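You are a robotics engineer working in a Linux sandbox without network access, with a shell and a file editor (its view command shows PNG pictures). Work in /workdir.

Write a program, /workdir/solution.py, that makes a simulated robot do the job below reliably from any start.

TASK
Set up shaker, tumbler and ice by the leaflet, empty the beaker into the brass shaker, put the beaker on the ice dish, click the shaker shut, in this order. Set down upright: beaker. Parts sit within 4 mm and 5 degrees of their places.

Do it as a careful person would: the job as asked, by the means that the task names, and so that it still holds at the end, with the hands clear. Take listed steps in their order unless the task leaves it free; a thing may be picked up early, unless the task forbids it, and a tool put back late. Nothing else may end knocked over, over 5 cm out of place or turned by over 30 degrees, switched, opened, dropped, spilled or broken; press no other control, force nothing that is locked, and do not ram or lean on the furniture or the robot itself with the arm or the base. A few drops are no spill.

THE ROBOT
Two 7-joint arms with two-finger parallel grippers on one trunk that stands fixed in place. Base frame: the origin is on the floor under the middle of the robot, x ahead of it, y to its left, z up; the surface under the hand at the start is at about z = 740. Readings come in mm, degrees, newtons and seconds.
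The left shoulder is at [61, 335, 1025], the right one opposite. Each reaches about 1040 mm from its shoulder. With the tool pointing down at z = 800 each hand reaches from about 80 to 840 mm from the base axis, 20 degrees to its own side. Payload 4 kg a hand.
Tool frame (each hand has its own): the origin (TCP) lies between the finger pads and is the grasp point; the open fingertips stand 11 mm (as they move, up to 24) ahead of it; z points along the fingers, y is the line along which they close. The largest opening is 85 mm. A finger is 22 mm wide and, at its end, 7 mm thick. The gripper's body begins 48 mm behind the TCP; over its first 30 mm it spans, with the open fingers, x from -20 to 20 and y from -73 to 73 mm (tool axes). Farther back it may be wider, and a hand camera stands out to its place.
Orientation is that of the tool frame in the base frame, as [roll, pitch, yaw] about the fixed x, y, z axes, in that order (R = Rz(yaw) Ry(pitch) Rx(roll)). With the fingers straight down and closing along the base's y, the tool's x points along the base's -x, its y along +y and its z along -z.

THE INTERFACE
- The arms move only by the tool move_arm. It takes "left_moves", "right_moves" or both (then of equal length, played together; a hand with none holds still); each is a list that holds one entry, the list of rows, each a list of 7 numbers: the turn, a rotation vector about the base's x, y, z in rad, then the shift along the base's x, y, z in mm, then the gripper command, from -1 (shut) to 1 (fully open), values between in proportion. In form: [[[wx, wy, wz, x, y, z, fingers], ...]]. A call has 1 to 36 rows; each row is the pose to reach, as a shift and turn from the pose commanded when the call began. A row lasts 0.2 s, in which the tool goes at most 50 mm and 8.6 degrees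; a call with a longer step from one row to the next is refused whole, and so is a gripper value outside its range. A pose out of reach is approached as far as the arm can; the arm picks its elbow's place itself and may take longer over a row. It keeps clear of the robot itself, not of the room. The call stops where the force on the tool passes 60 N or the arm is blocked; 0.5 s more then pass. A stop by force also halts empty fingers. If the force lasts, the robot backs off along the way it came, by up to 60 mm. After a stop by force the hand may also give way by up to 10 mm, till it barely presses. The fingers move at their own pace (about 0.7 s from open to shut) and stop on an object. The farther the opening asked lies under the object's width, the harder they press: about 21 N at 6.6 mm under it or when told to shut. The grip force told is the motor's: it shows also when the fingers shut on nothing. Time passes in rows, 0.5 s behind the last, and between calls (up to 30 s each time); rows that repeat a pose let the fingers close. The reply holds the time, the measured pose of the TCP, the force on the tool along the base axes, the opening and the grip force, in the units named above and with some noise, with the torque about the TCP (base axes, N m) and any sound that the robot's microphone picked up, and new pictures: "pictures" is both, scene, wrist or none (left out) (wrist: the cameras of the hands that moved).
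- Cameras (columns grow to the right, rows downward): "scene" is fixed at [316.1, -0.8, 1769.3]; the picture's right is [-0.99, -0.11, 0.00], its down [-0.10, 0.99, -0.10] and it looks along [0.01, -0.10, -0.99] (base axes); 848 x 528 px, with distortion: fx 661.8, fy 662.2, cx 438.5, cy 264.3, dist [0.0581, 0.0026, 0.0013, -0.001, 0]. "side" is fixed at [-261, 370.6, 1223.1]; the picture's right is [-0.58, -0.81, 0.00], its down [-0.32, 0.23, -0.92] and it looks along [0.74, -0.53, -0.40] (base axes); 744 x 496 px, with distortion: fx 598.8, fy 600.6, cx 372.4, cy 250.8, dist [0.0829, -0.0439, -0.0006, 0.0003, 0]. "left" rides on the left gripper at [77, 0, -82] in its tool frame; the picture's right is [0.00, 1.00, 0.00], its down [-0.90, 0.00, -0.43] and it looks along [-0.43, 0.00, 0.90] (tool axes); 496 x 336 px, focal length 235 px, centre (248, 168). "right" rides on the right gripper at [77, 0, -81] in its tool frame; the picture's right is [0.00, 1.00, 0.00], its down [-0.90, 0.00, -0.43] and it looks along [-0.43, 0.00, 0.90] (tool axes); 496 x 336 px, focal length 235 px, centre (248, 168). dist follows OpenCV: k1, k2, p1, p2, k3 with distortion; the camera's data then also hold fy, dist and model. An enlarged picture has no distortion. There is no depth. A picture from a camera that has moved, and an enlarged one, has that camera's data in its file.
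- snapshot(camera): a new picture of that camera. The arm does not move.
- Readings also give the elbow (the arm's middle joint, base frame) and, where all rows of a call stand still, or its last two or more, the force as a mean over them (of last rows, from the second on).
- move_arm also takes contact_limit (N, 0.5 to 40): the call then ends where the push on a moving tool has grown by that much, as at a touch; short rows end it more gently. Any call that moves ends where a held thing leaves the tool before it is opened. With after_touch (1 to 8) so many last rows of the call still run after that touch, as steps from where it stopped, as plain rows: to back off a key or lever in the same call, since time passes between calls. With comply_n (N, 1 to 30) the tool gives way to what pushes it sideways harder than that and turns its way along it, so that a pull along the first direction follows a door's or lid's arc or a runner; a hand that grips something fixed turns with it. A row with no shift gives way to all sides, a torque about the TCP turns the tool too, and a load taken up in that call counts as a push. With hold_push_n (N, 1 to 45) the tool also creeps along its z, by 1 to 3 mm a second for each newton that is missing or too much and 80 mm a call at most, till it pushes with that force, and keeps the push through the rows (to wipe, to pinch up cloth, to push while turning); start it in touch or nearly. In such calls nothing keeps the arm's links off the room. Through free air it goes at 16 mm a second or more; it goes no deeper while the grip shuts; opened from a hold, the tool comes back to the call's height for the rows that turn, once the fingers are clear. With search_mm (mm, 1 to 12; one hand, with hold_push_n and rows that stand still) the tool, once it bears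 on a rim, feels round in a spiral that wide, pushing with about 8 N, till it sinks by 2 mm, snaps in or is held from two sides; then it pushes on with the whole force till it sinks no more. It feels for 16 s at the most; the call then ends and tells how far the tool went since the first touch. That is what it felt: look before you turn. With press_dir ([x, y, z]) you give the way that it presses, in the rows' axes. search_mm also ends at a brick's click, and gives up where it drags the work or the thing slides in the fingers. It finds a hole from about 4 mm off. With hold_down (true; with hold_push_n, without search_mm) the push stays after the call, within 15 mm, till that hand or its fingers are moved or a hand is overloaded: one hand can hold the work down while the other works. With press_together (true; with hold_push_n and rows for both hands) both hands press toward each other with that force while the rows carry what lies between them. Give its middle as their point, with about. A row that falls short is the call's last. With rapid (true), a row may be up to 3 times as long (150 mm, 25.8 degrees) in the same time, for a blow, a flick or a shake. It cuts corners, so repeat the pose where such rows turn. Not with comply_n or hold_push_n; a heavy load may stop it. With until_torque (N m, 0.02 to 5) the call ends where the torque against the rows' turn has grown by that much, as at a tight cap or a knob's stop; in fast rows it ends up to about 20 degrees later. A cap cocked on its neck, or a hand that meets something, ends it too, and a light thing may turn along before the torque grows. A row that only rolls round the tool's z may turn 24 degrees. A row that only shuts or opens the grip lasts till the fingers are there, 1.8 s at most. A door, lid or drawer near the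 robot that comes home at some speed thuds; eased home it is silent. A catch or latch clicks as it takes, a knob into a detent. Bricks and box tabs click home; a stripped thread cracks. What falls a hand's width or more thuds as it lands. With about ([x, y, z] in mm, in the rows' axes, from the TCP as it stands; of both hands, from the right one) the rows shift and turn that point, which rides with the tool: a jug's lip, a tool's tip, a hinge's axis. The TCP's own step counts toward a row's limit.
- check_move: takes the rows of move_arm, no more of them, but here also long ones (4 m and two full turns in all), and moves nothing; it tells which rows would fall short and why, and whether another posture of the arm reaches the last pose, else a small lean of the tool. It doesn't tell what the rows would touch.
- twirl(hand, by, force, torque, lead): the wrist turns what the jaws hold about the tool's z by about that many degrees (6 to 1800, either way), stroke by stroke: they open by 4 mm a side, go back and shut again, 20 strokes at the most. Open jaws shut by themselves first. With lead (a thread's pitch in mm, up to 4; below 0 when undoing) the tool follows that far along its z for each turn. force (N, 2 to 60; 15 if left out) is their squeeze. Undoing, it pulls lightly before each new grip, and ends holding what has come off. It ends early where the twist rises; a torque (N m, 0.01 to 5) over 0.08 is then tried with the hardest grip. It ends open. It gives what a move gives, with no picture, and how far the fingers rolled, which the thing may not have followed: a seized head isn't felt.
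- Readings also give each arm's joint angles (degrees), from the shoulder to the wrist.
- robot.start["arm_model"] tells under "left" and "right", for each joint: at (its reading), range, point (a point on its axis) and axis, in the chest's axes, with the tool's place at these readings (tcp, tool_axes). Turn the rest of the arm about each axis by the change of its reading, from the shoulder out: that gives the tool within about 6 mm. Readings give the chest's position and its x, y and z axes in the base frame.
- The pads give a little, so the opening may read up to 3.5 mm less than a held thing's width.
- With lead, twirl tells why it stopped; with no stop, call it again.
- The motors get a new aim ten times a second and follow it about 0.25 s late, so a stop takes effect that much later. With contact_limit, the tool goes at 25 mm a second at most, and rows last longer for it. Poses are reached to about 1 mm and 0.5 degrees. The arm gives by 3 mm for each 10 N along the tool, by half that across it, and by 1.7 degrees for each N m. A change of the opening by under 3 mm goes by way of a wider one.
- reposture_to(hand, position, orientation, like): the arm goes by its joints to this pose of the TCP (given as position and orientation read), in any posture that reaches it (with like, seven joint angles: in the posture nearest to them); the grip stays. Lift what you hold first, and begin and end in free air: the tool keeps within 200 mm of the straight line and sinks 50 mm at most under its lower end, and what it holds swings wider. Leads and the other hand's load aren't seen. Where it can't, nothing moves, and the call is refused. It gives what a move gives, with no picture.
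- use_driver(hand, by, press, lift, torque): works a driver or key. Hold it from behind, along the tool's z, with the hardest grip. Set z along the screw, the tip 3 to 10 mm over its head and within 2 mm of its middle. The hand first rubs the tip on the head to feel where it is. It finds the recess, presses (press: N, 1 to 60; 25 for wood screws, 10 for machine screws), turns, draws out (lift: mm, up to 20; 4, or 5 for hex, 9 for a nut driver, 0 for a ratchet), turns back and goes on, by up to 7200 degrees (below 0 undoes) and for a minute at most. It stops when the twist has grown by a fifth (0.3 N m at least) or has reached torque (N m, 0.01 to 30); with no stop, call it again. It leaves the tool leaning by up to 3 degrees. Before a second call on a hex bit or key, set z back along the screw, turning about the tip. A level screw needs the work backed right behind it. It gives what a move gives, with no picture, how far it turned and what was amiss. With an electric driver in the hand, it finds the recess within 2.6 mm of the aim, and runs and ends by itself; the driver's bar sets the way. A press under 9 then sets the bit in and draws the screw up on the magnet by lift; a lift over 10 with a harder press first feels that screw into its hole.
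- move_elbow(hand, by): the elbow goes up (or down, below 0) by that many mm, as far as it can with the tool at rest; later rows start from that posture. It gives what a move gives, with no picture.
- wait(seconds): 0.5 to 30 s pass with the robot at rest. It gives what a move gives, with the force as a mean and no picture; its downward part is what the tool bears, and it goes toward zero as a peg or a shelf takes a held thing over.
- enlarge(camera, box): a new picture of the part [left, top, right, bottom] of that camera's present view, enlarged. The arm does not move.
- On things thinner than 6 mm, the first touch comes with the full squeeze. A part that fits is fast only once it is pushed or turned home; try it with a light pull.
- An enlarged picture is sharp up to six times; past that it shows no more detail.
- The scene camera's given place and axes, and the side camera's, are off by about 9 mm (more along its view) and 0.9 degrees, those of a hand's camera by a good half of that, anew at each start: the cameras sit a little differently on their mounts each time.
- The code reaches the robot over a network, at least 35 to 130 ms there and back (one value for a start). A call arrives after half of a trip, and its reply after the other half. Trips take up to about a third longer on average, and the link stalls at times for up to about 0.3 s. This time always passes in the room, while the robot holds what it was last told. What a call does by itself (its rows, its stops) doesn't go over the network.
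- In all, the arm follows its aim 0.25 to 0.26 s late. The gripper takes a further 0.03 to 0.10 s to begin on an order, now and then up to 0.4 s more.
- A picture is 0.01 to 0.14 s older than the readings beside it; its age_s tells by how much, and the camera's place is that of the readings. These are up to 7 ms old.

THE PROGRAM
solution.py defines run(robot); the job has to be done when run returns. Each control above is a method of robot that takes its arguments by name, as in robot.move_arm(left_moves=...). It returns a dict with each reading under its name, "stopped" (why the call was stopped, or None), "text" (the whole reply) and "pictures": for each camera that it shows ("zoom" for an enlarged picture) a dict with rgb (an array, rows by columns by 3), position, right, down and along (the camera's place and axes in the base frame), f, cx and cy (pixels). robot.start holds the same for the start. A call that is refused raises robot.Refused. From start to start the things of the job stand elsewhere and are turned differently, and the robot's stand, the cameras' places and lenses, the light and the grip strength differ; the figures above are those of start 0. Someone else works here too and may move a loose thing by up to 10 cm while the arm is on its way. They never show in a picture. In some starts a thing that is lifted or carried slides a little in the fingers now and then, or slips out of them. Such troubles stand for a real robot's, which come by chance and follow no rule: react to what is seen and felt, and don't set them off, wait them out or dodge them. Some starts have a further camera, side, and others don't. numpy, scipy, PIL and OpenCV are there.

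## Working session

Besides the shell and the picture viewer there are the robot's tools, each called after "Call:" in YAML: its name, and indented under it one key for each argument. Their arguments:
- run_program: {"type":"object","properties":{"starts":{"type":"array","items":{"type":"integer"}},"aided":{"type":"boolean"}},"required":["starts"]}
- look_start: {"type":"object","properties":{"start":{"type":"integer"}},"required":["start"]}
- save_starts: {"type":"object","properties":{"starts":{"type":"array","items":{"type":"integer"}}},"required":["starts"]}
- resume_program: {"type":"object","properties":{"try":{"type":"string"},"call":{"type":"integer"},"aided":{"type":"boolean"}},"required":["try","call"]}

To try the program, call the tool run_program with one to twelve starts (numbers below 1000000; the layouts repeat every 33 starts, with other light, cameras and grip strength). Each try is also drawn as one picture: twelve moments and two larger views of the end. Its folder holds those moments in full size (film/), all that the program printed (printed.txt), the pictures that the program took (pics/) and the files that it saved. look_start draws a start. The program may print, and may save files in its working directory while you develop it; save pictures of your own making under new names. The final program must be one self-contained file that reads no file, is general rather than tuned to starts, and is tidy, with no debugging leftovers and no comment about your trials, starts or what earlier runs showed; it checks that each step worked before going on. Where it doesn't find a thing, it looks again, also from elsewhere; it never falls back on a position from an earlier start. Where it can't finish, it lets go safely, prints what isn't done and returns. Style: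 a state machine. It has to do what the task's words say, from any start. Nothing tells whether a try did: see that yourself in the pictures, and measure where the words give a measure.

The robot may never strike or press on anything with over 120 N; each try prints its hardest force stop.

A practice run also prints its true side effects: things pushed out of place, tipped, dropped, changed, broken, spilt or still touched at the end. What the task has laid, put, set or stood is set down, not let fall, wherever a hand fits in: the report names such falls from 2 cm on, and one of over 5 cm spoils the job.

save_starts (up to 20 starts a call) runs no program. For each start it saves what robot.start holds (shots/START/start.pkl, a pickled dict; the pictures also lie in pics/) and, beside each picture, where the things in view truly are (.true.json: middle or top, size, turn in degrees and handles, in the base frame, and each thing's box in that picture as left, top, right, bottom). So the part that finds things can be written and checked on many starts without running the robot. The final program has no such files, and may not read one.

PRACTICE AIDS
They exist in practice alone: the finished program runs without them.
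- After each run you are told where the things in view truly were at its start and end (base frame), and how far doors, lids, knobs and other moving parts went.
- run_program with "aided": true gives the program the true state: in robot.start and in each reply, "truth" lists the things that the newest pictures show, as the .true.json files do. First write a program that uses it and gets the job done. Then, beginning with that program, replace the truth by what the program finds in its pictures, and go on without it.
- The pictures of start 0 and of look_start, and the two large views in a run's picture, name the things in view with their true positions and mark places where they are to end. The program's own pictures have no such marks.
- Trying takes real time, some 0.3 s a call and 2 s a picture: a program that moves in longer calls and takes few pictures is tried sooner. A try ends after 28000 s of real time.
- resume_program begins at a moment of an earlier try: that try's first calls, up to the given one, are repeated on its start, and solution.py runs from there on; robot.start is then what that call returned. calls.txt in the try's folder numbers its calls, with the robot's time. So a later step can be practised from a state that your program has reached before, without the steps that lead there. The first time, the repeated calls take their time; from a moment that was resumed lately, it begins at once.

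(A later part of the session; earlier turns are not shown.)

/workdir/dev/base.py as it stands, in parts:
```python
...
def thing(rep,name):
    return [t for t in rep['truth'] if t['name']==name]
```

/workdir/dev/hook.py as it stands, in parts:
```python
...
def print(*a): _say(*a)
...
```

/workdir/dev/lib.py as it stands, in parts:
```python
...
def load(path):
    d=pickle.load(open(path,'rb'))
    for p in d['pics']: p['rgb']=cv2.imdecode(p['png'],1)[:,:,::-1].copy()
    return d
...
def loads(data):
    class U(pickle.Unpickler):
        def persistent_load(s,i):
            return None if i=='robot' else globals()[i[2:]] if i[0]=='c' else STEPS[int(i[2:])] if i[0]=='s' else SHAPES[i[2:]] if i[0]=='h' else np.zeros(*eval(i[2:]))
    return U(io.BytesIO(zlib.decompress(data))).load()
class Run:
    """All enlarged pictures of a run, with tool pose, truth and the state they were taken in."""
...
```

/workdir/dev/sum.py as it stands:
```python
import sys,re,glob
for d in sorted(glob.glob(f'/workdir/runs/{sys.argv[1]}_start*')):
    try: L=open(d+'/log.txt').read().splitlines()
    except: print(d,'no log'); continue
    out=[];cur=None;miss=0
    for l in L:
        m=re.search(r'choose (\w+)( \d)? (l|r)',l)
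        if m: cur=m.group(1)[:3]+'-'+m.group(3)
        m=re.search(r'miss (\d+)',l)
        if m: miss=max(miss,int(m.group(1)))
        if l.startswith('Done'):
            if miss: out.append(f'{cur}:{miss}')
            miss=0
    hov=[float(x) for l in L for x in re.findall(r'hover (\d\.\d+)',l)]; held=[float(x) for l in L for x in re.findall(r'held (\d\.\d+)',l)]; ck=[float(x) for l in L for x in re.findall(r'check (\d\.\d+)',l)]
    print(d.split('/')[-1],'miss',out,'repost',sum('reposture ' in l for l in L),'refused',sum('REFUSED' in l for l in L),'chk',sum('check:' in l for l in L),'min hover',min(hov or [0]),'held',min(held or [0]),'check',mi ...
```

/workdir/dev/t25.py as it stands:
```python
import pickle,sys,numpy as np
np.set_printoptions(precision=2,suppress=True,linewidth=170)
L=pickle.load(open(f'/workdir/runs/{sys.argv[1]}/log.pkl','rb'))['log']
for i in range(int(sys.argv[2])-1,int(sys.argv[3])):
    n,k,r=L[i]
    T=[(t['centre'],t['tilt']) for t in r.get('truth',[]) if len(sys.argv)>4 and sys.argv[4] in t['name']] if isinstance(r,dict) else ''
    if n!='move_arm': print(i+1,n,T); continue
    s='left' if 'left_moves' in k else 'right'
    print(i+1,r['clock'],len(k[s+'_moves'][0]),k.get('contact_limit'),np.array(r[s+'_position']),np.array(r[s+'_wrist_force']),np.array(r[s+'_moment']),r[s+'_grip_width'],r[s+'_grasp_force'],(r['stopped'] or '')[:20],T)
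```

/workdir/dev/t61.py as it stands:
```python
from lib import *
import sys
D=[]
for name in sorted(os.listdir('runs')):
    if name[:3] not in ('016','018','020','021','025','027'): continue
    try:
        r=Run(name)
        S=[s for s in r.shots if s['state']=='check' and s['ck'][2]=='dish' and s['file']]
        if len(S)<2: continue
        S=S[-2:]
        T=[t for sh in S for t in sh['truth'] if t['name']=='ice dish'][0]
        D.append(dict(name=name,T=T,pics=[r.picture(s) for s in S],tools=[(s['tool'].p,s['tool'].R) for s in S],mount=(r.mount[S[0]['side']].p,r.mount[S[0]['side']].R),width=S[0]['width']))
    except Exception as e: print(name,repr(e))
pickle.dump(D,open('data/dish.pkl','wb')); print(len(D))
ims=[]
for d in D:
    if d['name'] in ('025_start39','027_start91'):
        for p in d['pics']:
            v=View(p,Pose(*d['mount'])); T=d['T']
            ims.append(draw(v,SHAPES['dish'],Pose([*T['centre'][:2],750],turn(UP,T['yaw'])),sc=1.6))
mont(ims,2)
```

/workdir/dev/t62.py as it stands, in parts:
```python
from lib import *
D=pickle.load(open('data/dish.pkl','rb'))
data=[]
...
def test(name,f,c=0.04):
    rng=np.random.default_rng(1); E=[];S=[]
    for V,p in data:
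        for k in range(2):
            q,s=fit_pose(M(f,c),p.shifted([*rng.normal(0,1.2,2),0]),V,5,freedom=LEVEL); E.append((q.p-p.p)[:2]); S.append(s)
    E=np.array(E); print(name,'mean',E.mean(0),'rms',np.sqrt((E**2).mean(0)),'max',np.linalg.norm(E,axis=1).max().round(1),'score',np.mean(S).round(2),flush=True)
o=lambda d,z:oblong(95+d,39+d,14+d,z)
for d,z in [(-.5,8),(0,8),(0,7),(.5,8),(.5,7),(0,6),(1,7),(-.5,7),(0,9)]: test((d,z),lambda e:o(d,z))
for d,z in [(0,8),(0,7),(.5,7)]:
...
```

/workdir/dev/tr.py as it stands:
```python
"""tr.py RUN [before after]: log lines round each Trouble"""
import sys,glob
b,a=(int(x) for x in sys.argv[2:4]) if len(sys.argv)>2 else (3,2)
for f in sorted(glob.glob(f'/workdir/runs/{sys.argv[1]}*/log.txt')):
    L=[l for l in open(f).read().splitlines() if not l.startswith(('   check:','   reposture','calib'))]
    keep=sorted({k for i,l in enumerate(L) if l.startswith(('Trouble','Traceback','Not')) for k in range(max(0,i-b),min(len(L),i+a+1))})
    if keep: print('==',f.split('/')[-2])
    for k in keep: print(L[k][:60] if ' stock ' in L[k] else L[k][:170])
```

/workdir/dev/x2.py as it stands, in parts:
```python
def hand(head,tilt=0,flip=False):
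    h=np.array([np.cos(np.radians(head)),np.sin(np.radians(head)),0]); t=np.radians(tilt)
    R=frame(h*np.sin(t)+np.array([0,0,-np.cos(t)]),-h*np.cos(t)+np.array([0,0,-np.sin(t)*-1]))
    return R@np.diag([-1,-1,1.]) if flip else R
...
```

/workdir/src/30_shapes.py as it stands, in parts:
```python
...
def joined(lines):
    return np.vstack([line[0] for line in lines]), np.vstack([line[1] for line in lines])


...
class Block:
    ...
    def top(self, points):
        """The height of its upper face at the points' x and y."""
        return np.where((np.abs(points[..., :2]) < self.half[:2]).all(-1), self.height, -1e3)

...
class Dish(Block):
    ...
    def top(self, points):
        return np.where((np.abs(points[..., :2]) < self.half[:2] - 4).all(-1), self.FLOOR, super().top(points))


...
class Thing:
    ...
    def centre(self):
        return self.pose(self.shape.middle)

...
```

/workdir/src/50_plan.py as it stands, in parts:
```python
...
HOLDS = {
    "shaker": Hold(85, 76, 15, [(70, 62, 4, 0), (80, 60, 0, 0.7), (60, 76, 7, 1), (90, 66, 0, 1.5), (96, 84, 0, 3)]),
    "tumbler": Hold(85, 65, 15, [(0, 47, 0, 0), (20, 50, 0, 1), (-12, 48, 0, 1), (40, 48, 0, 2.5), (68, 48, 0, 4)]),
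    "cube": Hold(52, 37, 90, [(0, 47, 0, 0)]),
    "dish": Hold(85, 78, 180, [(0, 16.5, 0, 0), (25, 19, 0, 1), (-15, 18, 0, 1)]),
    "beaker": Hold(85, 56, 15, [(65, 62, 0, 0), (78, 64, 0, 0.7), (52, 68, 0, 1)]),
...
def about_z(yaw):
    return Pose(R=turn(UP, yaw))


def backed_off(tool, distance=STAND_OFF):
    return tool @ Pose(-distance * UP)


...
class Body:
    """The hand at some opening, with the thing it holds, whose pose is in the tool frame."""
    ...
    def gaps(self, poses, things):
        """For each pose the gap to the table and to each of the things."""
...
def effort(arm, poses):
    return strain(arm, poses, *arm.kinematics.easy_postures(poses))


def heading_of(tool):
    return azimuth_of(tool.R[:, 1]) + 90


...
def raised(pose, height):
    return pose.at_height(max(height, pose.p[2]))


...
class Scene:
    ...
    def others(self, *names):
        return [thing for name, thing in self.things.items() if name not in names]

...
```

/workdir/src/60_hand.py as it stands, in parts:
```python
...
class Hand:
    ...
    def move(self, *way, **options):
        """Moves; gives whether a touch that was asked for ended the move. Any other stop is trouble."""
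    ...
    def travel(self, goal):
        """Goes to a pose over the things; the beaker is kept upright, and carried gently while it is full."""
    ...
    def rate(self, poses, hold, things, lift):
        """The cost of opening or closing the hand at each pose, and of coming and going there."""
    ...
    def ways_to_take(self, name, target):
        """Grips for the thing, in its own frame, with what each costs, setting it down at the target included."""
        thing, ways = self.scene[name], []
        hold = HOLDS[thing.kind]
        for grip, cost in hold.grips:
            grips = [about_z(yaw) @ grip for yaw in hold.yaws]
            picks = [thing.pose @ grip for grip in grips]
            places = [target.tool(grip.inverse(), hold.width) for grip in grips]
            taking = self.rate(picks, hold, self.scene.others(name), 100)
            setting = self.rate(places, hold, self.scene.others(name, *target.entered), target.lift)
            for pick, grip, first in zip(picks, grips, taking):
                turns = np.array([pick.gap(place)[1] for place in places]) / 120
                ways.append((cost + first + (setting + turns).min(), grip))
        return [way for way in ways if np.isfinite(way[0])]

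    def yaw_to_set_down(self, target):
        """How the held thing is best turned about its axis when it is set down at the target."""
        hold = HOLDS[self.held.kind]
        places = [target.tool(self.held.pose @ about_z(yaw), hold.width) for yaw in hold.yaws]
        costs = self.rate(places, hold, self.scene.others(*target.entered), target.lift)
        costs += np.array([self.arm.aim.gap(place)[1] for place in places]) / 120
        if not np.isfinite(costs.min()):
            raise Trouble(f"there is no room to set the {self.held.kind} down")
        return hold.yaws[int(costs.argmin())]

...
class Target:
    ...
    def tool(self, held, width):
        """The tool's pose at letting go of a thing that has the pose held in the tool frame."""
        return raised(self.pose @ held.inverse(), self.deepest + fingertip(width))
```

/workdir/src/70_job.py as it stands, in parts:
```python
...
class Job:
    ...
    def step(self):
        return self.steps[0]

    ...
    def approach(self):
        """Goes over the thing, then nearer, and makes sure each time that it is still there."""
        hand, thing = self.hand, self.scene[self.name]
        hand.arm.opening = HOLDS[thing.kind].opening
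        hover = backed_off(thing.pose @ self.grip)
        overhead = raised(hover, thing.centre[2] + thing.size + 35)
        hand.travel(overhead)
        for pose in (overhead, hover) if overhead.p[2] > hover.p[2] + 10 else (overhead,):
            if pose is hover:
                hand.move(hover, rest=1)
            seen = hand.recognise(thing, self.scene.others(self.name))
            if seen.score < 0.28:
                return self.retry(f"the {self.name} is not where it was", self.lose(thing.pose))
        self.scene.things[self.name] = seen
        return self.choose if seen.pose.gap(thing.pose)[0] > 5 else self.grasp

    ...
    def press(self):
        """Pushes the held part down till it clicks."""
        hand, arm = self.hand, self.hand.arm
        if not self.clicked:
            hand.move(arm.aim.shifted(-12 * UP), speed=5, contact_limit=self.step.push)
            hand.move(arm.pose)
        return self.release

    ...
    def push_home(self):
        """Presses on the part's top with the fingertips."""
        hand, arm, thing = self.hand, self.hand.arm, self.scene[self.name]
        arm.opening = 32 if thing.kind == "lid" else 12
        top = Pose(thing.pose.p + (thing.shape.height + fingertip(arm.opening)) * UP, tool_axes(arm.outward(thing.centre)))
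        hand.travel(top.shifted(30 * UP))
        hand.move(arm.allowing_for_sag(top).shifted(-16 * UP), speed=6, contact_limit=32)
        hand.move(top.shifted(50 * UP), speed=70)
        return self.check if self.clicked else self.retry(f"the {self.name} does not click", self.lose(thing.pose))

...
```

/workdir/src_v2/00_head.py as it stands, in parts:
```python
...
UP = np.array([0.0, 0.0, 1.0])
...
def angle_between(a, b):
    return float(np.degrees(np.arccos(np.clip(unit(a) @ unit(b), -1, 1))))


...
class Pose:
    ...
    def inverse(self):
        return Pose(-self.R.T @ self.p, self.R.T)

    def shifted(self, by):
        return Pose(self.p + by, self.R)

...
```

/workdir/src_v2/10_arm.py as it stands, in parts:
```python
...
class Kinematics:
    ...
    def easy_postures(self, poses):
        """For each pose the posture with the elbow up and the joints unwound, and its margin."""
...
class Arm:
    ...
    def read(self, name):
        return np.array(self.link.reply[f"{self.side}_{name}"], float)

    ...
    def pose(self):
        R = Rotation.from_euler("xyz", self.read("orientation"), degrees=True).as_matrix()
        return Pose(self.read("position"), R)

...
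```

```bash
cd /workdir; python3 dev/sum.py 028; python3 dev/tr.py 028 3 3; grep -h -A1 "^     dish" runs/028*/log.txt | grep -v "^--" | cut -c1-130 | paste - - | awk 'NR%2==0'
```

```text
028_start102 miss ['tum-r:3'] repost 9 refused 0 chk 2 min hover 0.52 held 0.54 check 0.54 stock 3
028_start104 miss [] repost 8 refused 0 chk 2 min hover 0.52 held 0.6 check 0.59 stock 1
028_start124 miss [] repost 6 refused 0 chk 2 min hover 0.55 held 0.6 check 0.52 stock 1
028_start128 miss ['sha-l:2'] repost 7 refused 0 chk 2 min hover 0.51 held 0.59 check 0.55 stock 1
028_start129 miss [] repost 6 refused 0 chk 2 min hover 0.15 held 0.55 check 0.5 stock 2
028_start82 miss [] repost 4 refused 0 chk 2 min hover 0.51 held 0.56 check 0.56 stock 2
028_start98 miss ['sha-l:2'] repost 9 refused 0 chk 2 min hover 0.55 held 0.53 check 0.54 stock 5
028_start99 miss ['sha-r:2'] repost 11 refused 0 chk 2 min hover 0.19 held 0.6 check 0.56 stock 2
== 028_start102
  #272 held 0.71 w54.9 prior err[-0.8  0.3 -0.3] t0/0 fit err[-0.4  0.  -0. ] t0/0
     base dish 0.44 [-0.3  0.9 -0. ] err[-0.1 -0.2  0.5] t0/0
  #276 down [ 1.2  0.7 -0.1] head 255 miss 0 [-0.1 -1.2 -0.2]
Trouble: the beaker is not at its place
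     dish 0.55 err[-2.8 -1.4  0.5] t0/0 rel [3.8 0.6]
[448s #288]  check 0.64 off [ 0.9  0.3 -0. ] err[-0.9  0.2 -0.3] t0/0 free 0.65 err[-0.8  0.2 -0.8] t0/0
[460s #306] stock stand 1.00 [467. -68. 760.] t0 | leaflet 0
[512s #335] choose strainer right grip [ 0.  0. 35.] head 15 lean 0
  #338 hover 0.73 moved [-0.7  0.1  0. ] err[-1.3  0.3  0.5] t0/0
  #343 held 0.67 w15.1 prior err[-1.6 -0.6 -2.4] t0/0 fit err[-1.6  0.1  0.9] t0/0
Trouble: there is no room to set the strainer down
  #345 held 0.68 w15.1 prior err[-1.5  0.9  0.7] t0/0 fit err[-1.3  0.8  0.6] t0/0
  #348 held 0.66 w15.1 prior err[-0.9  0.2  0.3] t1/1 fit err[-0.9  0.2  0.4] t1/1
  #351 down [-0.1  0.3  0.5] head 15 miss 0 [ 0.1 -0.5 -0.6]
== 028_start129
Done: the shaker in the large well
[159s #120] choose tumbler right grip [ 0.  0. 50.] head 15 lean 9
  #123 hover 0.15 moved [-2.1  3.6  0. ] err[-20.5  61.2   5.3] t12/0
Trouble: the tumbler is not where it was
[171s #141] stock stand 1.00 [619. -20. 760.] t0 | leaflet 0
[171s #141] choose tumbler right grip [ 0.  0. 50.] head 15 lean 20
  #144 hover 0.68 moved [ 0.2 -0.2 -0. ] err[ 0.7 -0.4 -0.3] t0/0
[477s #332]  check 0.50 off [ 0.7 -0.   0. ] err[ 1.   0.4 -2.2] t0/0 free 0.59 err[ 0.5 -0.3  0.4] t1/0
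   #335  ['heard: snap'] [621.7  29.5 948.3] [-2.7 -2.5 18.6] 32.8
   #337 stopped in row 4 (right hand): the held thing left the tool; the commanded pose is now the [] [621.2  28.2 962.2] [-0.1  0.5 -0.8] 32.0
Trouble: stopped in row 4 (right hand): the held thing left the tool; the commanded pose is now the measured one
[501s #345]  check 0.51 off [ 0.5 -0.6  0. ] err[ 0.9 -0.2 -0.2] t0/0 free 0.58 err[ 0.5 -0.3  0.7] t1/0
Done: the lid clicked on
[501s #345] choose cap right grip [-0.  -3.6 29.5] head 270 lean 15
== 028_start82
Done: the beaker emptied into the shaker and stood on the dish
[401s #269] choose strainer right grip [ 0.  0. 35.] head -0 lean 0
  #272 hover 0.77 moved [-0.5 -0.2 -0. ] err[-0.7  0.2  0.5] t0/0
Trouble: the fingers do not hold the strainer as they should
[421s #294] stock stand 1.00 [ 517. -120.  760.] t0 | leafle
[421s #294] choose strainer right grip [ 0.  0. 35.] head 0 lean 0
  #297 hover 0.75 moved [-0.5 -0.4 -0. ] err[-1.  -0.1  0.5] t0/0
== 028_start98
  #108 down [ 0.  -0.1 -1.8] head 15 miss 0 [ 0.4  0.4 -1.3]
[170s #118]  check 0.63 off [ 1.4  0.1 -0. ] err[ 0.1 -0.5 -0.4] t0/0 free 0.74 err[-0.2 -0.7 -0.7] t1/0
Done: the tumbler in the small well
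Trouble: there is no room to handle the shaker
[194s #138] stock stand 1.00 [ 518. -121.  760.] t0 | leafle
[194s #138] choose shaker left grip [ 0.  0. 60.] head -3 lean 30
Trouble: there is no clear way
[217s #158] stock stand 1.00 [ 518. -121.  760.] t0 | leafle
[217s #158] choose shaker left grip [ 0.  0. 60.] head -3 lean 30
Trouble: there is no clear way
[243s #178] stock stand 1.00 [ 518. -121.  760.] t0 | leafle
[243s #178] choose shaker left grip [ 0.  0. 60.] head -3 lean 30
Trouble: there is no clear way
[266s #198] stock stand 1.00 [ 518. -121.  760.] t0 | leafle
[266s #198] choose shaker left grip [ 0.  0. 60.] head -3 lean 30
  #201 hover 0.56 moved [0.4 0.7 0. ] err[ 1.7 -0.  -0.2] t86/87
== 028_start99
Done: the shaker in the large well
[199s #136] choose tumbler right grip [ 0.  0. 47.] head -60 lean 0
  #139 hover 0.19 moved [7.7 1.5 0. ] err[ 35.4 -44.9  -0.3] t0/0
Trouble: the tumbler is not where it was
[227s #159] stock stand 1.00 [ 369. -119.  760.] t0 | leafle
[227s #159] choose tumbler right grip [ 0.  0. 47.] head -45 lean 0
  #162 hover 0.66 moved [-0.3  0.7  0. ] err[ 0.   1.3 -0.3] t0/0
     dish 0.55 err[-2.8 -1.4  0.5] t0/0 rel [3.8 0.6]	[448s #288]  check 0.64 off [ 0.9  0.3 -0. ] err[-0.9  0.2 -0.3] t0/0 free 0.65 err[-0.8  0.2 -0.8] t0/0
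     dish 0.63 err[-1.  -0.4  0.5] t0/0 rel [0. 0.]	[340s #235]  check 0.63 off [-1.5 -0.1 -0. ] err[-1.  -0.4  0.5] t0/0 free 0.68 err[-1.5 -0.6 -0.3] t3/0
     dish 0.67 err[-2.6 -1.   0.5] t0/0 rel [0. 0.]	[325s #217]  check 0.67 off [-2.7  0.4  0. ] err[-2.6 -1.   0.5] t0/0 free 0.79 err[ 0.2  1.6 -2.4] t1/0
     dish 0.79 err[ 0.3 -0.   0.5] t0/0 rel [0. 0.]	[321s #227]  check 0.79 off [ 0.4 -0.3  0. ] err[ 0.3 -0.   0.5] t0/0 free 0.82 err[-0.  -0.1  1. ] t0/0
     dish 0.72 err[ 2.  -1.3  0.5] t0/0 rel [0. 0.]	[320s #242]  check 0.72 off [-0.4 -0.7  0. ] err[ 2.  -1.3  0.5] t0/0 free 0.75 err[ 1.9 -1.4  1.2] t1/0
     dish 0.77 err[-0.3 -0.4  0.5] t0/0 rel [0. 0.]	[313s #227]  check 0.77 off [0.1 1.2 0. ] err[-0.3 -0.4  0.5] t0/0 free 0.81 err[-0.4 -0.3  1.3] t1/0
     dish 0.67 err[ 0.  -1.4  0.5] t0/0 rel [0. 0.]	[448s #313]  check 0.67 off [-0.8 -0.7  0. ] err[ 0.  -1.4  0.5] t0/0 free 0.66 err[ 0.1 -0.9  1.9] t2/0
     dish 0.62 err[-0.8  0.3  0.5] t0/0 rel [0. 0.]	[368s #256]  check 0.62 off [-1.5 -0.6  0. ] err[-0.8  0.3  0.5] t0/0 free 0.71 err[-1.3 -0.2 -0.7] t3/0
```

```bash
cd /workdir && sed -i "s/('016','018','020','021','025','027')/('016','018','020','021','025','027','028')/; s/s\['ck'\]\[2\]=='dish' and/s['ck'][2]==(sys.argv[1]) and/; s#'data/dish.pkl'#f'data/{sys.argv[1]}.pkl'#" dev/t61.py && python3 dev/t61.py dish && python3 - <<'E'
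s=open('/workdir/dev/t62.py').read()
s=s[:s.index("for d,z in [(-.5,8)")]
s+='''
test('now',lambda e:o(-.3,7.3))
test('2',lambda e:joined([o(0,7),o(-2.5,8.5)]))
raw=[[v.rgb for v in V] for V,p in data]
def chroma(k,add):
    for (V,p),R in zip(data,raw):
        for v,rgb in zip(V,R):
            c=rgb.astype(np.float32); w=(c[...,0]-c[...,2])/(c[...,0]+c[...,2]+add)
            v.rgb=np.repeat((np.exp(np.clip(w,0.03,k)/k)*60)[...,None],3,2); v._slopes=None
for k,add in ((0.25,20),(0.25,5),(0.18,5)):
  chroma(k,add)
  for d,z in [(-.5,8),(0,8),(0,7),(.5,7),(0,5),(-1,8)]: test((k,add,d,z),lambda e:o(d,z),0.1)
'''
open('/workdir/dev/t63.py','w').write(s)
E
python3 dev/t63.py; python3 dev/t25.py 028_start82 272 280 | cut -c1-200;  python3 dev/t25.py 028_start129 318 338 | cut -c1-200
```

```text
016_start8 FileNotFoundError(2, 'No such file or directory')
31
now mean [-0.49 -0.51] rms [1.11 1.04] max 2.9 score 0.71
2 mean [-0.3  -0.14] rms [0.91 0.9 ] max 2.4 score 0.61
(0.25, 20, -0.5, 8) mean [-0.5  -0.39] rms [1.1  1.09] max 3.3 score 0.45
(0.25, 20, 0, 8) mean [-0.22 -0.07] rms [0.77 0.89] max 2.3 score 0.54
(0.25, 20, 0, 7) mean [-0.02 -0.32] rms [0.75 1.1 ] max 2.6 score 0.48
(0.25, 20, 0.5, 7) mean [-0.11  0.01] rms [0.74 0.82] max 2.1 score 0.61
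(0.25, 20, 0, 5) mean [-0.1  -0.05] rms [0.94 1.81] max 3.5 score 0.41
(0.25, 20, -1, 8) mean [-1.06 -0.33] rms [1.79 1.48] max 3.8 score 0.46
(0.25, 5, -0.5, 8) mean [-0.52 -0.39] rms [1.11 1.08] max 3.2 score 0.46
(0.25, 5, 0, 8) mean [-0.25 -0.09] rms [0.78 0.87] max 2.2 score 0.54
(0.25, 5, 0, 7) mean [-0.06 -0.34] rms [0.78 1.08] max 2.6 score 0.48
(0.25, 5, 0.5, 7) mean [-0.12  0.  ] rms [0.74 0.81] max 2.0 score 0.6
(0.25, 5, 0, 5) mean [-0.16 -0.09] rms [1.11 1.77] max 4.3 score 0.42
(0.25, 5, -1, 8) mean [-1.06 -0.29] rms [1.85 1.41] max 3.7 score 0.47
(0.18, 5, -0.5, 8) mean [-0.61  0.05] rms [1.19 1.38] max 4.6 score 0.42
(0.18, 5, 0, 8) mean [-0.26  0.26] rms [0.77 1.32] max 4.8 score 0.48
(0.18, 5, 0, 7) mean [-0.11  0.06] rms [0.76 1.53] max 4.5 score 0.43
(0.18, 5, 0.5, 7) mean [-0.13  0.27] rms [0.76 1.32] max 4.8 score 0.51
(0.18, 5, 0, 5) mean [-0.03  0.69] rms [1.29 1.89] max 4.2 score 0.4
(0.18, 5, -1, 8) mean [-0.78 -0.06] rms [1.69 1.76] max 4.2 score 0.43
272 enlarge []
273 404.3 2 None [ 481.8 -493.4  832.6] [0.5 0.4 0.3] [0.   0.01 0.02] 36.5 0.1  []
274 407.4 2 3 [ 481.2 -493.6  773.9] [ 0.5  0.2 -0.2] [-0.02  0.02  0.05] 36.5 0.2  []
275 408.5 1 None [ 481.2 -493.7  773.9] [-0.1  0.9  0.4] [-0.02  0.02  0.02] 0.0 32.8  []
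276 410.3 6 None [ 481.7 -493.8  844.7] [-0.4  0.8  0. ] [0.02 0.02 0.03] 0.0 32.6  []
277 check_move []
278 414.2 15 None [ 483.  -469.6  956.9] [0.4 0.4 0.3] [0.   0.03 0.01] 85.2 0.1  []
279 enlarge []
280 enlarge []
318 enlarge []
319 enlarge []
320 459.3 6 2.5 [621.6  28.7 952.2] [-0.4  0.1 -1. ] [ 0.   -0.01  0.04] 39.2 37.1  []
321 460.4 3 2.5 [620.2  28.4 945.1] [-0.7  0.3 -0.9] [0.01 0.03 0.01] 39.2 36.7  []
322 463.4 19 2.5 [619.7  27.9 933.9] [ 0.1 -0.8  0.6] [ 0.02 -0.01  0.03] 39.2 37.1 stopped in row 12 (r []
323 466.6 13 19 [620.1  28.2 932.4] [-0.4 -1.  11.8] [-0.03  0.08 -0.03] 39.2 37.0  []
324 467.4 1 None [620.2  28.2 933.4] [-0.1 -0.5  1.1] [0.06 0.02 0.  ] 39.2 36.9  []
325 468.5 1 None [619.7  29.1 932.5] [-0.8 -0.5  0.2] [ 0.01 -0.01  0.05] 62.4 0.1  []
326 470.5 7 None [ 623.    12.6 1000.1] [ 0.  -0.2 -1.2] [0.01 0.02 0.02] 62.4 0.1  []
327 check_move []
328 473.8 12 None [ 518.9   40.  1000.7] [ 0.1  0.  -0.5] [0.03 0.02 0.02] 85.1 0.0  []
329 enlarge []
330 check_move []
331 477.2 12 None [ 590.6  -69.2 1000.9] [-0.2 -0.4  0. ] [-0.03 -0.03 -0.05] 85.1 0.1  []
332 enlarge []
333 check_move []
334 479.8 8 None [619.9  28.6 977.5] [-0.1  0.   0. ] [0.03 0.01 0.  ] 31.8 0.0  []
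335 487.5 36 32 [621.7  29.5 948.3] [-2.7 -2.5 18.6] [-0.06  0.09 -0.03] 32.8 2.2  []
336 488.5 2 32 [621.6  29.3 948.2] [-4.5 -1.6 20.8] [ 0.    0.13 -0.03] 33.4 3.0  []
337 489.8 5 None [621.2  28.2 962.2] [-0.1  0.5 -0.8] [ 0.04 -0.05 -0.01] 32.0 0.0 stopped in row 4 (ri []
338 492.1 7 None [ 414.9 -105.  1044.8] [ 1.2 -0.2  0.6] [ 0.01  0.01 -0.03] 85.0 0.0  []
```

```bash
cd /workdir && python3 - <<'E'
import pickle,numpy as np,glob
L=pickle.load(open('runs/028_start129/log.pkl','rb'))['log']
for i in (322,323):
    n,k,r=L[i-1]; print(k['right_moves'][0][-1],{a:b for a,b in k.items() if 'moves' not in a}); print(r['text'][:700])
L=pickle.load(open('runs/028_start82/log.pkl','rb'))['log']
for i in range(268,300):
    n,k,r=L[i-1]
    for t in r.get('truth',[]):
        if 'strainer' in t['name']: print(i,t['centre'],end='; ')
print()
for f in sorted(glob.glob('runs/02[578]*/log.pkl')):
    L=pickle.load(open(f,'rb'))['log']; out=[]
    for i,(n,k,r) in enumerate(L):
        if k.get('contact_limit') in (19,13) and isinstance(r,dict):
            s='left' if 'left_moves' in k else 'right'; p=[x[2] for x in L[:i] if isinstance(x[2],dict) and s+'_position' in x[2]][-1]
            out.append(f"{k['contact_limit']}: dz {r[s+'_position'][2]-p[s+'_position'][2]:.1f} F {r[s+'_wrist_force'][2]} {'stop' if r['stopped'] else ''} {'snap' if 'snap' in r['text'] else 'NONE'} rows {len(k[s+'_moves'][0])} t{r['clock']-p['clock']:.1f}")
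    print(f.split('/')[1],out)
E
```

```text
[0.001487669754283472, -0.0012330517647878869, -0.004508492926341652, -0.15987564592035142, 0.24855337934373622, -21.884139755994397, -1.0] {'contact_limit': 2.5}
clock: 463.4
left_position: [373.7, 615.1, 1044.2]
left_orientation: [179.9, 0.1, 42.5]
left_wrist_force: [0.7, -0.5, 0.9]
left_moment: [-0.03, -0.02, 0.01]
left_grip_width: 84.7
left_grasp_force: 0.0
left_joint angles: [-82.1, 27.8, -62.0, 85.9, 24.5, 81.1, -23.4]
left_elbow: [79.9, 519.0, 1397.4]
right_position: [619.7, 27.9, 933.9]
right_orientation: [180.0, 13.2, -74.8]
right_wrist_force: [0.1, -0.8, 0.6]
right_moment: [0.02, -0.01, 0.03]
right_grip_width: 39.2
right_grasp_force: 37.1
right_joint angles: [25.2, 53.1, -3.9, 45.0, -10.0, 79.4, -100.6]
right_elbow: [366.0, -192.8, 1277.2]
right joints allow a turn about the tool's z of: [80.0, -300.0]
chest position: [-0.0, -0.1, 1024.8]
ch
[0.0, 0.0, 0.0, 0.0, 0.0, -12.0, -1.0] {'contact_limit': 19}
clock: 466.6
left_position: [373.4, 615.1, 1044.3]
left_orientation: [179.9, 0.1, 42.5]
left_wrist_force: [0.4, -0.1, 0.5]
left_moment: [-0.03, 0.02, 0.03]
left_grip_width: 84.7
left_grasp_force: 0.1
left_joint angles: [-82.1, 27.8, -62.0, 85.9, 24.5, 81.1, -23.4]
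left_elbow: [79.9, 519.0, 1397.4]
right_position: [620.1, 28.2, 932.4]
right_orientation: [-179.6, 13.4, -74.7]
right_wrist_force: [-0.4, -1.0, 11.8]
right_moment: [-0.03, 0.08, -0.03]
right_grip_width: 39.2
right_grasp_force: 37.0
right_joint angles: [25.1, 52.7, -3.9, 45.9, -10.1, 78.3, -100.3]
right_elbow: [366.5, -194.0, 1280.2]
right joints allow a turn about the tool's z of: [80.0, -300.0]
chest position: [-0.2, -0.1, 1024.8]
268 [483.0, -493.0, 753.0]; 269 [483.0, -493.0, 753.0]; 270 [483.0, -493.0, 753.0]; 271 [483.0, -493.0, 753.0]; 272 [483.0, -493.0, 753.0]; 273 [483.0, -493.0, 753.0]; 274 [574.0, -535.0, 753.0]; 275 [574.0, -535.0, 753.0]; 276 [574.0, -535.0, 753.0]; 277 [574.0, -535.0, 753.0]; 278 [574.0, -535.0, 753.0]; 279 [574.0, -535.0, 753.0]; 280 [574.0, -535.0, 753.0]; 281 [574.0, -535.0, 753.0]; 282 [574.0, -535.0, 753.0]; 283 [574.0, -535.0, 753.0]; 284 [574.0, -535.0, 753.0]; 285 [574.0, -535.0, 753.0]; 286 [574.0, -535.0, 753.0]; 287 [574.0, -535.0, 753.0]; 288 [574.0, -535.0, 753.0]; 289 [574.0, -535.0, 753.0]; 290 [574.0, -535.0, 753.0]; 291 [574.0, -535.0, 753.0]; 292 [574.0, -535.0, 753.0]; 293 [574.0, -535.0, 753.0]; 294 [574.0, -535.0, 753.0]; 295 [574.0, -535.0, 753.0]; 296 [574.0, -535.0, 753.0]; 297 [574.0, -535.0, 753.0]; 298 [574.0, -535.0, 753.0]; 299 [574.0, -535.0, 753.0]; 
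025_start34 ['19: dz -1.3 F 14.4  snap rows 13 t3.2', '13: dz -1.5 F -0.3 stop snap rows 13 t2.9']
025_start35 ['19: dz -1.5 F -0.1 stop snap rows 13 t3.5', '13: dz -1.2 F 0.1 stop snap rows 13 t2.5']
025_start37 ['19: dz -1.8 F 15.7  snap rows 13 t3.1', '13: dz -1.4 F 0.0 stop snap rows 13 t2.7']
025_start39 ['19: dz -1.2 F 16.8  snap rows 13 t3.2', '13: dz -1.2 F -0.2 stop snap rows 13 t2.8']
025_start40 ['19: dz -1.6 F 14.7  snap rows 13 t3.2', '13: dz -1.4 F 0.5 stop snap rows 13 t2.9']
025_start43 ['19: dz -1.4 F 16.7  snap rows 13 t3.2', '13: dz -1.1 F 0.2 stop snap rows 13 t3.1']
025_start44 ['19: dz -1.4 F 15.7  snap rows 13 t3.1', '13: dz -1.6 F 0.7 stop snap rows 13 t3.0']
025_start46 ['19: dz -1.0 F 0.4 stop snap rows 13 t3.4', '13: dz -5.5 F 13.3  snap rows 13 t3.2']
027_start66 ['19: dz -1.1 F 1.3 stop snap rows 13 t3.2', '13: dz -0.9 F -0.2 stop snap rows 13 t2.5']
027_start69 ['19: dz -1.7 F 14.8  snap rows 13 t3.1', '13: dz -2.1 F 0.7 stop snap rows 13 t3.0']
027_start71 ['19: dz -1.7 F 17.5  snap rows 13 t3.2', '13: dz -1.8 F 1.7 stop snap rows 13 t3.0']
027_start82 ['19: dz -1.5 F 17.2  snap rows 13 t3.2', '13: dz -1.3 F 0.3 stop snap rows 13 t2.7']
027_start88 ['19: dz -1.5 F 16.3  snap rows 13 t3.2', '13: dz -1.3 F 0.9 stop snap rows 13 t2.7']
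027_start91 ['19: dz -2.3 F 16.6  snap rows 13 t3.2', '13: dz -3.8 F -2.8 stop snap rows 13 t3.2']
027_start95 ['19: dz -1.2 F 1.6 stop snap rows 13 t3.4', '13: dz -1.4 F 0.6 stop snap rows 13 t2.3']
027_start98 []
028_start102 ['19: dz -2.1 F 0.4 stop snap rows 13 t3.6', '13: dz -3.0 F 0.9 stop snap rows 13 t3.1']
028_start104 ['19: dz -1.5 F 0.2 stop snap rows 13 t3.4', '13: dz -1.3 F -0.1 stop snap rows 13 t2.4']
028_start124 ['19: dz -1.5 F 17.6  snap rows 13 t3.3', '13: dz -3.1 F -0.7 stop snap rows 13 t3.4']
028_start128 ['19: dz -1.8 F 0.9 stop snap rows 13 t3.3', '13: dz -1.7 F 0.1 stop snap rows 13 t2.4']
028_start129 ['19: dz -1.5 F 11.8  NONE rows 13 t3.2', '13: dz -1.5 F 0.6 stop snap rows 13 t3.0']
028_start82 ['19: dz -1.7 F 18.5  snap rows 13 t3.1', '13: dz -1.2 F 0.4 stop snap rows 13 t2.7']
028_start98 ['19: dz -1.5 F 16.0  snap rows 13 t3.2', '13: dz -1.2 F 0.8 stop snap rows 13 t2.9']
028_start99 ['19: dz -1.6 F 0.7 stop snap rows 13 t3.1', '13: dz -1.9 F -0.4 stop snap rows 13 t2.8']
```

```bash
cd /workdir && cat > dev/t64.py <<'E'
from lib import *
r=Run('028_start98')
ck=[c for c in r.ck if c[0]==138 and c[1]=='approach'][0]
j=loads(ck[3]); h=j.left; hold=HOLDS['shaker']; thing=j.scene['shaker']
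names=['table']+[n for n in j.scene.things if n!='shaker']
for grip,cost in hold.grips[1:]:
    grips=[about_z(y)@grip for y in hold.yaws]; places=[j.target.tool(g.inverse(),hold.width) for g in grips]
    things=j.scene.others('shaker'); G=Body(85).gaps(places,things)
    print(grip.p,angle_between(grip.axis,-UP).__round__())
    print('  ',' '.join(f"{heading_of(p):.0f}:{names[g.argmin()][:4]}{g.min():.0f}/m{m:.0f}/e{e:.0f}" for p,g,m,e in zip(places,G,h.arm.kinematics.easy_postures(places)[1],effort(h.arm,places)) if m>0))
hover=backed_off(thing.pose@j.grip); over=raised(hover,thing.centre[2]+thing.size+35)
print(over.p,dict(zip(names,Body(85).gaps([over],j.scene.others('shaker'))[0].round())),h.arm.kinematics.easy_postures([over]))
E
python3 dev/t64.py; sed -n '/no room to handle/,$p' runs/028_start98/log.txt | grep -v stock | head -24 | cut -c1-220
```

```text
[ 0.  0. 60.] 80
   225:boar22/m12/e4 240:beak-3/m40/e1 255:beak-34/m37/e2 270:cube16/m8/e7 -75:cube-12/m17/e3 -60:cube-19/m44/e1 -45:cube2/m23/e2 -30:tumb22/m33/e2 -15:tumb15/m50/e1 -0:tumb13/m5/e9 15:tumb-5/m29/e3 30:tumb-16/m43/e3 45:tumb-15/m29/e4
[-6.06  0.   79.5 ] 60
   225:tumb36/m28/e1 240:tumb47/m50/e1 255:stan52/m48/e1 270:stan52/m19/e2 -75:stan52/m14/e3 -60:tumb49/m44/e1 -45:tumb37/m35/e1 -30:tumb28/m37/e1 -15:tumb20/m29/e1 -0:tumb14/m5/e7 15:tumb11/m36/e3 30:tumb6/m55/e3 45:tumb6/m40/e3 60:tumb12/m13/e6
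[ 0.  0. 66.] 90
   225:boar1/m0/einf 240:beak-8/m33/e2 255:beak-63/m31/e2 270:boar1/m4/e8 -75:cube-19/m1/einf -60:cube-34/m36/e2 -45:dish-8/m15/e4 -30:dish8/m27/e2 -15:tabl11/m44/e2 -0:tabl11/m0/einf 15:tumb-4/m20/e4 30:tumb-16/m39/e4 45:tumb-19/m22/e4
[ 0.  0. 84.] 96
   240:beak-8/m30/e2 255:beak-61/m29/e2 270:cube0/m3/einf -60:cube-37/m33/e2 -45:cube-7/m15/e4 -30:dish7/m25/e2 15:tumb-5/m18/e5 30:tumb-8/m37/e4 45:tumb-11/m19/e5
[734.71 102.95 883.69] {'table': np.float64(70.0), 'stand': np.float64(70.0), 'board': np.float64(70.0), 'leaflet': np.float64(70.0), 'dish': np.float64(70.0), 'beaker': np.float64(70.0), 'lid': np.float64(70.0), 'strainer': np.float64(70.0), 'cap': np.float64(70.0), 'cube 1': np.float64(70.0), 'cube 2': np.float64(70.0), 'cube 3': np.float64(70.0), 'tumbler': np.float64(70.0)} (array([[  5.26,  73.97,  -6.21,  14.7 , -24.27,  95.21,  -4.14]]), array([0.7]))
Trouble: there is no room to handle the shaker
[194s #138] choose shaker left grip [ 0.  0. 60.] head -3 lean 30
   reposture left
Trouble: there is no clear way
[217s #158] choose shaker left grip [ 0.  0. 60.] head -3 lean 30
   reposture left
Trouble: there is no clear way
[243s #178] choose shaker left grip [ 0.  0. 60.] head -3 lean 30
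   reposture left
Trouble: there is no clear way
[266s #198] choose shaker left grip [ 0.  0. 60.] head -3 lean 30
  #201 hover 0.56 moved [0.4 0.7 0. ] err[ 1.7 -0.  -0.2] t86/87
  #203 hover 0.55 moved [ 0.3  0.6 -0. ] err[ 1.7  0.  -0.2] t86/87
  #208 held 0.53 w75.9 prior err[2.6 0.3 1. ] t86/87 fit err[ 2.   0.4 -0. ] t87/87
   reposture left
  #215 held 0.55 w75.9 prior err[0.8 0.  1.3] t0/1 fit err[-0.2  1.8  0.4] t0/1
     base stand 0.00 [0. 0. 0.] err[-0.2 -0.6  0. ] t0/0
  #221 held 0.56 w75.9 prior err[-0.9  1.4  1. ] t0/1 fit err[-1.1  1.3  1.5] t0/1
  #221 down [ 0.1 -1.1 20. ] head -90 miss 1 [-0.3  0.2 -2.7]
  #226 held 0.56 w75.9 prior err[-0.8  1.1  1.2] t0/0 fit err[-0.7  1.3  0.9] t0/0
  #226 down [ 0.5 -1.1 21.4] head 270 miss 2 [ 0.6  0.2 -2.7]
  #229 down [0.3 1.8 1.6] head -90 miss 2 [-0.3  0.5 -0.3]
   reposture left
[343s #239]  check 0.54 off [1.1 0.5 0. ] err[-0.1 -0.2 -0.5] t0/0 free 0.65 err[-1.2  0.8  0.8] t1/0
```

```bash
cd /workdir && python3 - <<'E'
def sub(f,a,b):
    s=open(f).read(); assert s.count(a)==1,(f,a,s.count(a)); open(f,'w').write(s.replace(a,b))
sub('src/50_plan.py',"(90, 66, 0, 1.5), (96, 84, 0, 3)]","(85, 66, 0, 1.2), (90, 72, 0, 2)]")
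F='src/60_hand.py'
sub(F,"self.scene.others(name), 100)","self.scene.others(name), 70)")
sub(F,"places = [target.tool(self.held.pose @ about_z(yaw), hold.width) for yaw in hold.yaws]\n        costs = self.rate(places,","places = [target.tool(self.held.pose @ about_z(yaw), hold.width).shifted(4 * UP) for yaw in hold.yaws]\n        costs = self.rate(places,")
F='src/70_job.py'
sub(F,'''        hand.travel(overhead)
        for pose in (overhead, hover) if overhead.p[2] > hover.p[2] + 10 else (overhead,):
            if pose is hover:
                hand.move(hover, rest=1)
            seen''','''        stages = (overhead, hover) if overhead.p[2] > hover.p[2] + 10 and effort(hand.arm, [overhead])[0] < 15 else (hover,)
        for go, pose in zip((hand.travel, hand.move), stages):
            go(pose)
            seen''')
sub(F,"hand.move(arm.aim.shifted(-12 * UP), speed=5, contact_limit=self.step.push)","hand.move(arm.aim.shifted(-18 * UP), speed=5, contact_limit=self.step.push)")
sub(F,"        hand.move(top.shifted(50 * UP), speed=70)\n","        arm.move(top.shifted(50 * UP), speed=70)\n")
E
for r in 028_start102:tumbler 028_start128:shaker 028_start99:shaker; do sed -n "/choose ${r#*:}/,/^Done/p" runs/${r%:*}/log.txt | head -16 | grep -v reposture | cut -c1-150; done
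python3 - <<'E'
s=open('/workdir/dev/t63.py').read()
s=s[:s.index("for k,add in")].replace("test('now',lambda e:o(-.3,7.3))\ntest('2',lambda e:joined([o(0,7),o(-2.5,8.5)]))\n","")
s+='''
for k,add in ((0.25,10),(0.32,10)):
  chroma(k,add)
  for d,z in [(.3,7.5),(.5,7.5),(.5,8),(.8,7.5),(.8,7),(1.1,7)]: test((k,add,d,z),lambda e:o(d,z),0.1)
'''
open('/workdir/dev/t63.py','w').write(s)
E
python3 dev/t63.py
```

```text
[172s #120] choose tumbler right grip [ 0.  0. 47.] head -46 lean 14
  #123 hover 0.71 moved [-0.4  0.4  0. ] err[-1.1  0.8  0.2] t14/14
  #128 held 0.71 w64.7 prior err[-0.9  0.7 -0.1] t14/13 fit err[-0.8  0.3 -0.6] t14/13
  #131 held 0.61 w64.7 prior err[-0.7  0.5 -0.7] t0/0 fit err[-2.3  4.2 -5.1] t0/0
     base stand 0.40 [0.5 1.9 0. ] err[-0.7  1.7  0. ] t0/0
  #137 held 0.61 w64.7 prior err[-2.3  4.4 -4.9] t0/1 fit err[-2.5  4.2 -4.5] t0/1
  #137 down [ 0.1 -1.4 17.9] head -60 miss 1 [ 0.5 -0.3 -1.8]
  #142 held 0.64 w64.7 prior err[-2.4  4.1 -4.3] t0/0 fit err[-0.6  0.7 -0.2] t0/0
  #142 down [ 2.1 -3.9 23.3] head -60 miss 2 [-0.3  0.3 -1.1]
  #147 held 0.66 w64.7 prior err[-1.8  1.5 -0.6] t0/1 fit err[-1.2  1.   1.1] t0/1
  #147 down [-0.5  1.3 19.6] head -60 miss 3 [-0.5 -0.1 -2.1]
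  #150 down [ 1.2 -2.2  5.4] head -60 miss 3 [ 0.2 -0.1 -1.7]
[232s #160]  check 0.72 off [ 1.3 -2.3 -0. ] err[-0.4  0.4 -0.4] t0/0 free 0.77 err[-0.7 -0.3 -0.6] t1/0
Done: the tumbler in the small well
[109s #91] choose shaker left grip [ 3.8 -0.  63.4] head 6 lean 21
  #94 hover 0.51 moved [ 2.1  0.5 -0. ] err[ 2.4 -0.7  1.2] t87/87
  #96 hover 0.51 moved [ 1.9  0.7 -0. ] err[ 2.2 -0.4  1.2] t87/87
  #101 held 0.66 w76.5 prior err[2.5 0.  1.7] t87/87 fit err[ 1.4 -0.9  0.8] t87/87
  #104 held 0.64 w76.5 prior err[-0.2  0.9  0.8] t0/1 fit err[1.7 1.3 0.5] t0/1
     base stand 0.29 [0. 0. 0.] err[-0.1 -0.3  0. ] t0/0
  #110 held 0.64 w76.5 prior err[1.3 1.  0.4] t0/1 fit err[1.3 1.  0.2] t0/1
  #110 down [ 0.4 -0.8 18.7] head 225 miss 1 [ 0.3 -0.1 -1.7]
  #115 held 0.64 w76.5 prior err[1.6 1.1 0.3] t0/0 fit err[1.3 1.  0.6] t0/0
  #115 down [-0.6 -0.7 20.1] head 225 miss 2 [-0.2  0.1 -2.8]
  #118 down [0.6 0.2 1.3] head 225 miss 2 [ 0.2 -1.  -0.2]
[176s #128]  check 0.55 off [-0.3 -1.1  0. ] err[-0.3 -0.4 -0.5] t0/0 free 0.60 err[0.4 1.2 0.6] t2/0
Done: the shaker in the large well
[139s #99] choose shaker right grip [-3.6 -1.  63.4] head 11 lean 14
  #102 hover 0.58 moved [-0.9  0.1 -0. ] err[1.5 0.8 0.1] t57/57
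  #104 hover 0.57 moved [-1. -0. -0.] err[1.4 0.7 0.1] t57/57
  #109 held 0.60 w76.4 prior err[ 1.2  0.8 -0.7] t57/57 fit err[0.9 1.  0.8] t58/57
  #112 held 0.64 w76.4 prior err[ 0.1 -1.1  1.8] t0/1 fit err[ 0.3 -0.8  1.4] t0/1
     base stand 0.29 [0. 0. 0.] err[0.7 1.4 0. ] t0/0
  #118 held 0.63 w76.4 prior err[ 0.2 -0.6  0.7] t0/1 fit err[ 0.3 -0.7  0.5] t0/1
  #118 down [ 0.6 -0.1 20. ] head 120 miss 1 [ 0.6  0.4 -2.3]
  #123 held 0.63 w76.4 prior err[ 0.5 -0.3  1.2] t0/1 fit err[ 0.4 -0.6  1.4] t0/1
  #123 down [-1.3  1.1 22. ] head 120 miss 2 [-0.1  0.  -2.6]
  #126 down [ 0.2 -1.3  2.2] head 120 miss 2 [ 0.2  0.2 -0.4]
[199s #136]  check 0.56 off [ 1.4 -0.1  0. ] err[ 0.1  0.3 -0.5] t0/0 free 0.63 err[-0.3  0.3  0.6] t0/0
Done: the shaker in the large well
(0.25, 10, 0.3, 7.5) mean [-0.18 -0.  ] rms [0.76 0.82] max 2.1 score 0.6
(0.25, 10, 0.5, 7.5) mean [-0.21  0.03] rms [0.81 0.8 ] max 2.0 score 0.62
(0.25, 10, 0.5, 8) mean [-0.28  0.02] rms [0.84 0.81] max 2.1 score 0.62
(0.25, 10, 0.8, 7.5) mean [-0.21  0.05] rms [0.81 0.82] max 2.0 score 0.58
(0.25, 10, 0.8, 7) mean [-0.15  0.06] rms [0.79 0.81] max 2.0 score 0.6
(0.25, 10, 1.1, 7) mean [-0.16  0.08] rms [0.79 0.84] max 2.0 score 0.51
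(0.32, 10, 0.3, 7.5) mean [-0.17  0.  ] rms [0.78 0.85] max 2.3 score 0.6
(0.32, 10, 0.5, 7.5) mean [-0.2   0.04] rms [0.81 0.82] max 2.0 score 0.65
(0.32, 10, 0.5, 8) mean [-0.27  0.03] rms [0.84 0.81] max 2.2 score 0.66
(0.32, 10, 0.8, 7.5) mean [-0.2   0.06] rms [0.82 0.81] max 2.1 score 0.63
(0.32, 10, 0.8, 7) mean [-0.14  0.06] rms [0.8  0.82] max 2.0 score 0.64
(0.32, 10, 1.1, 7) mean [-0.14  0.08] rms [0.8  0.83] max 2.0 score 0.57
```

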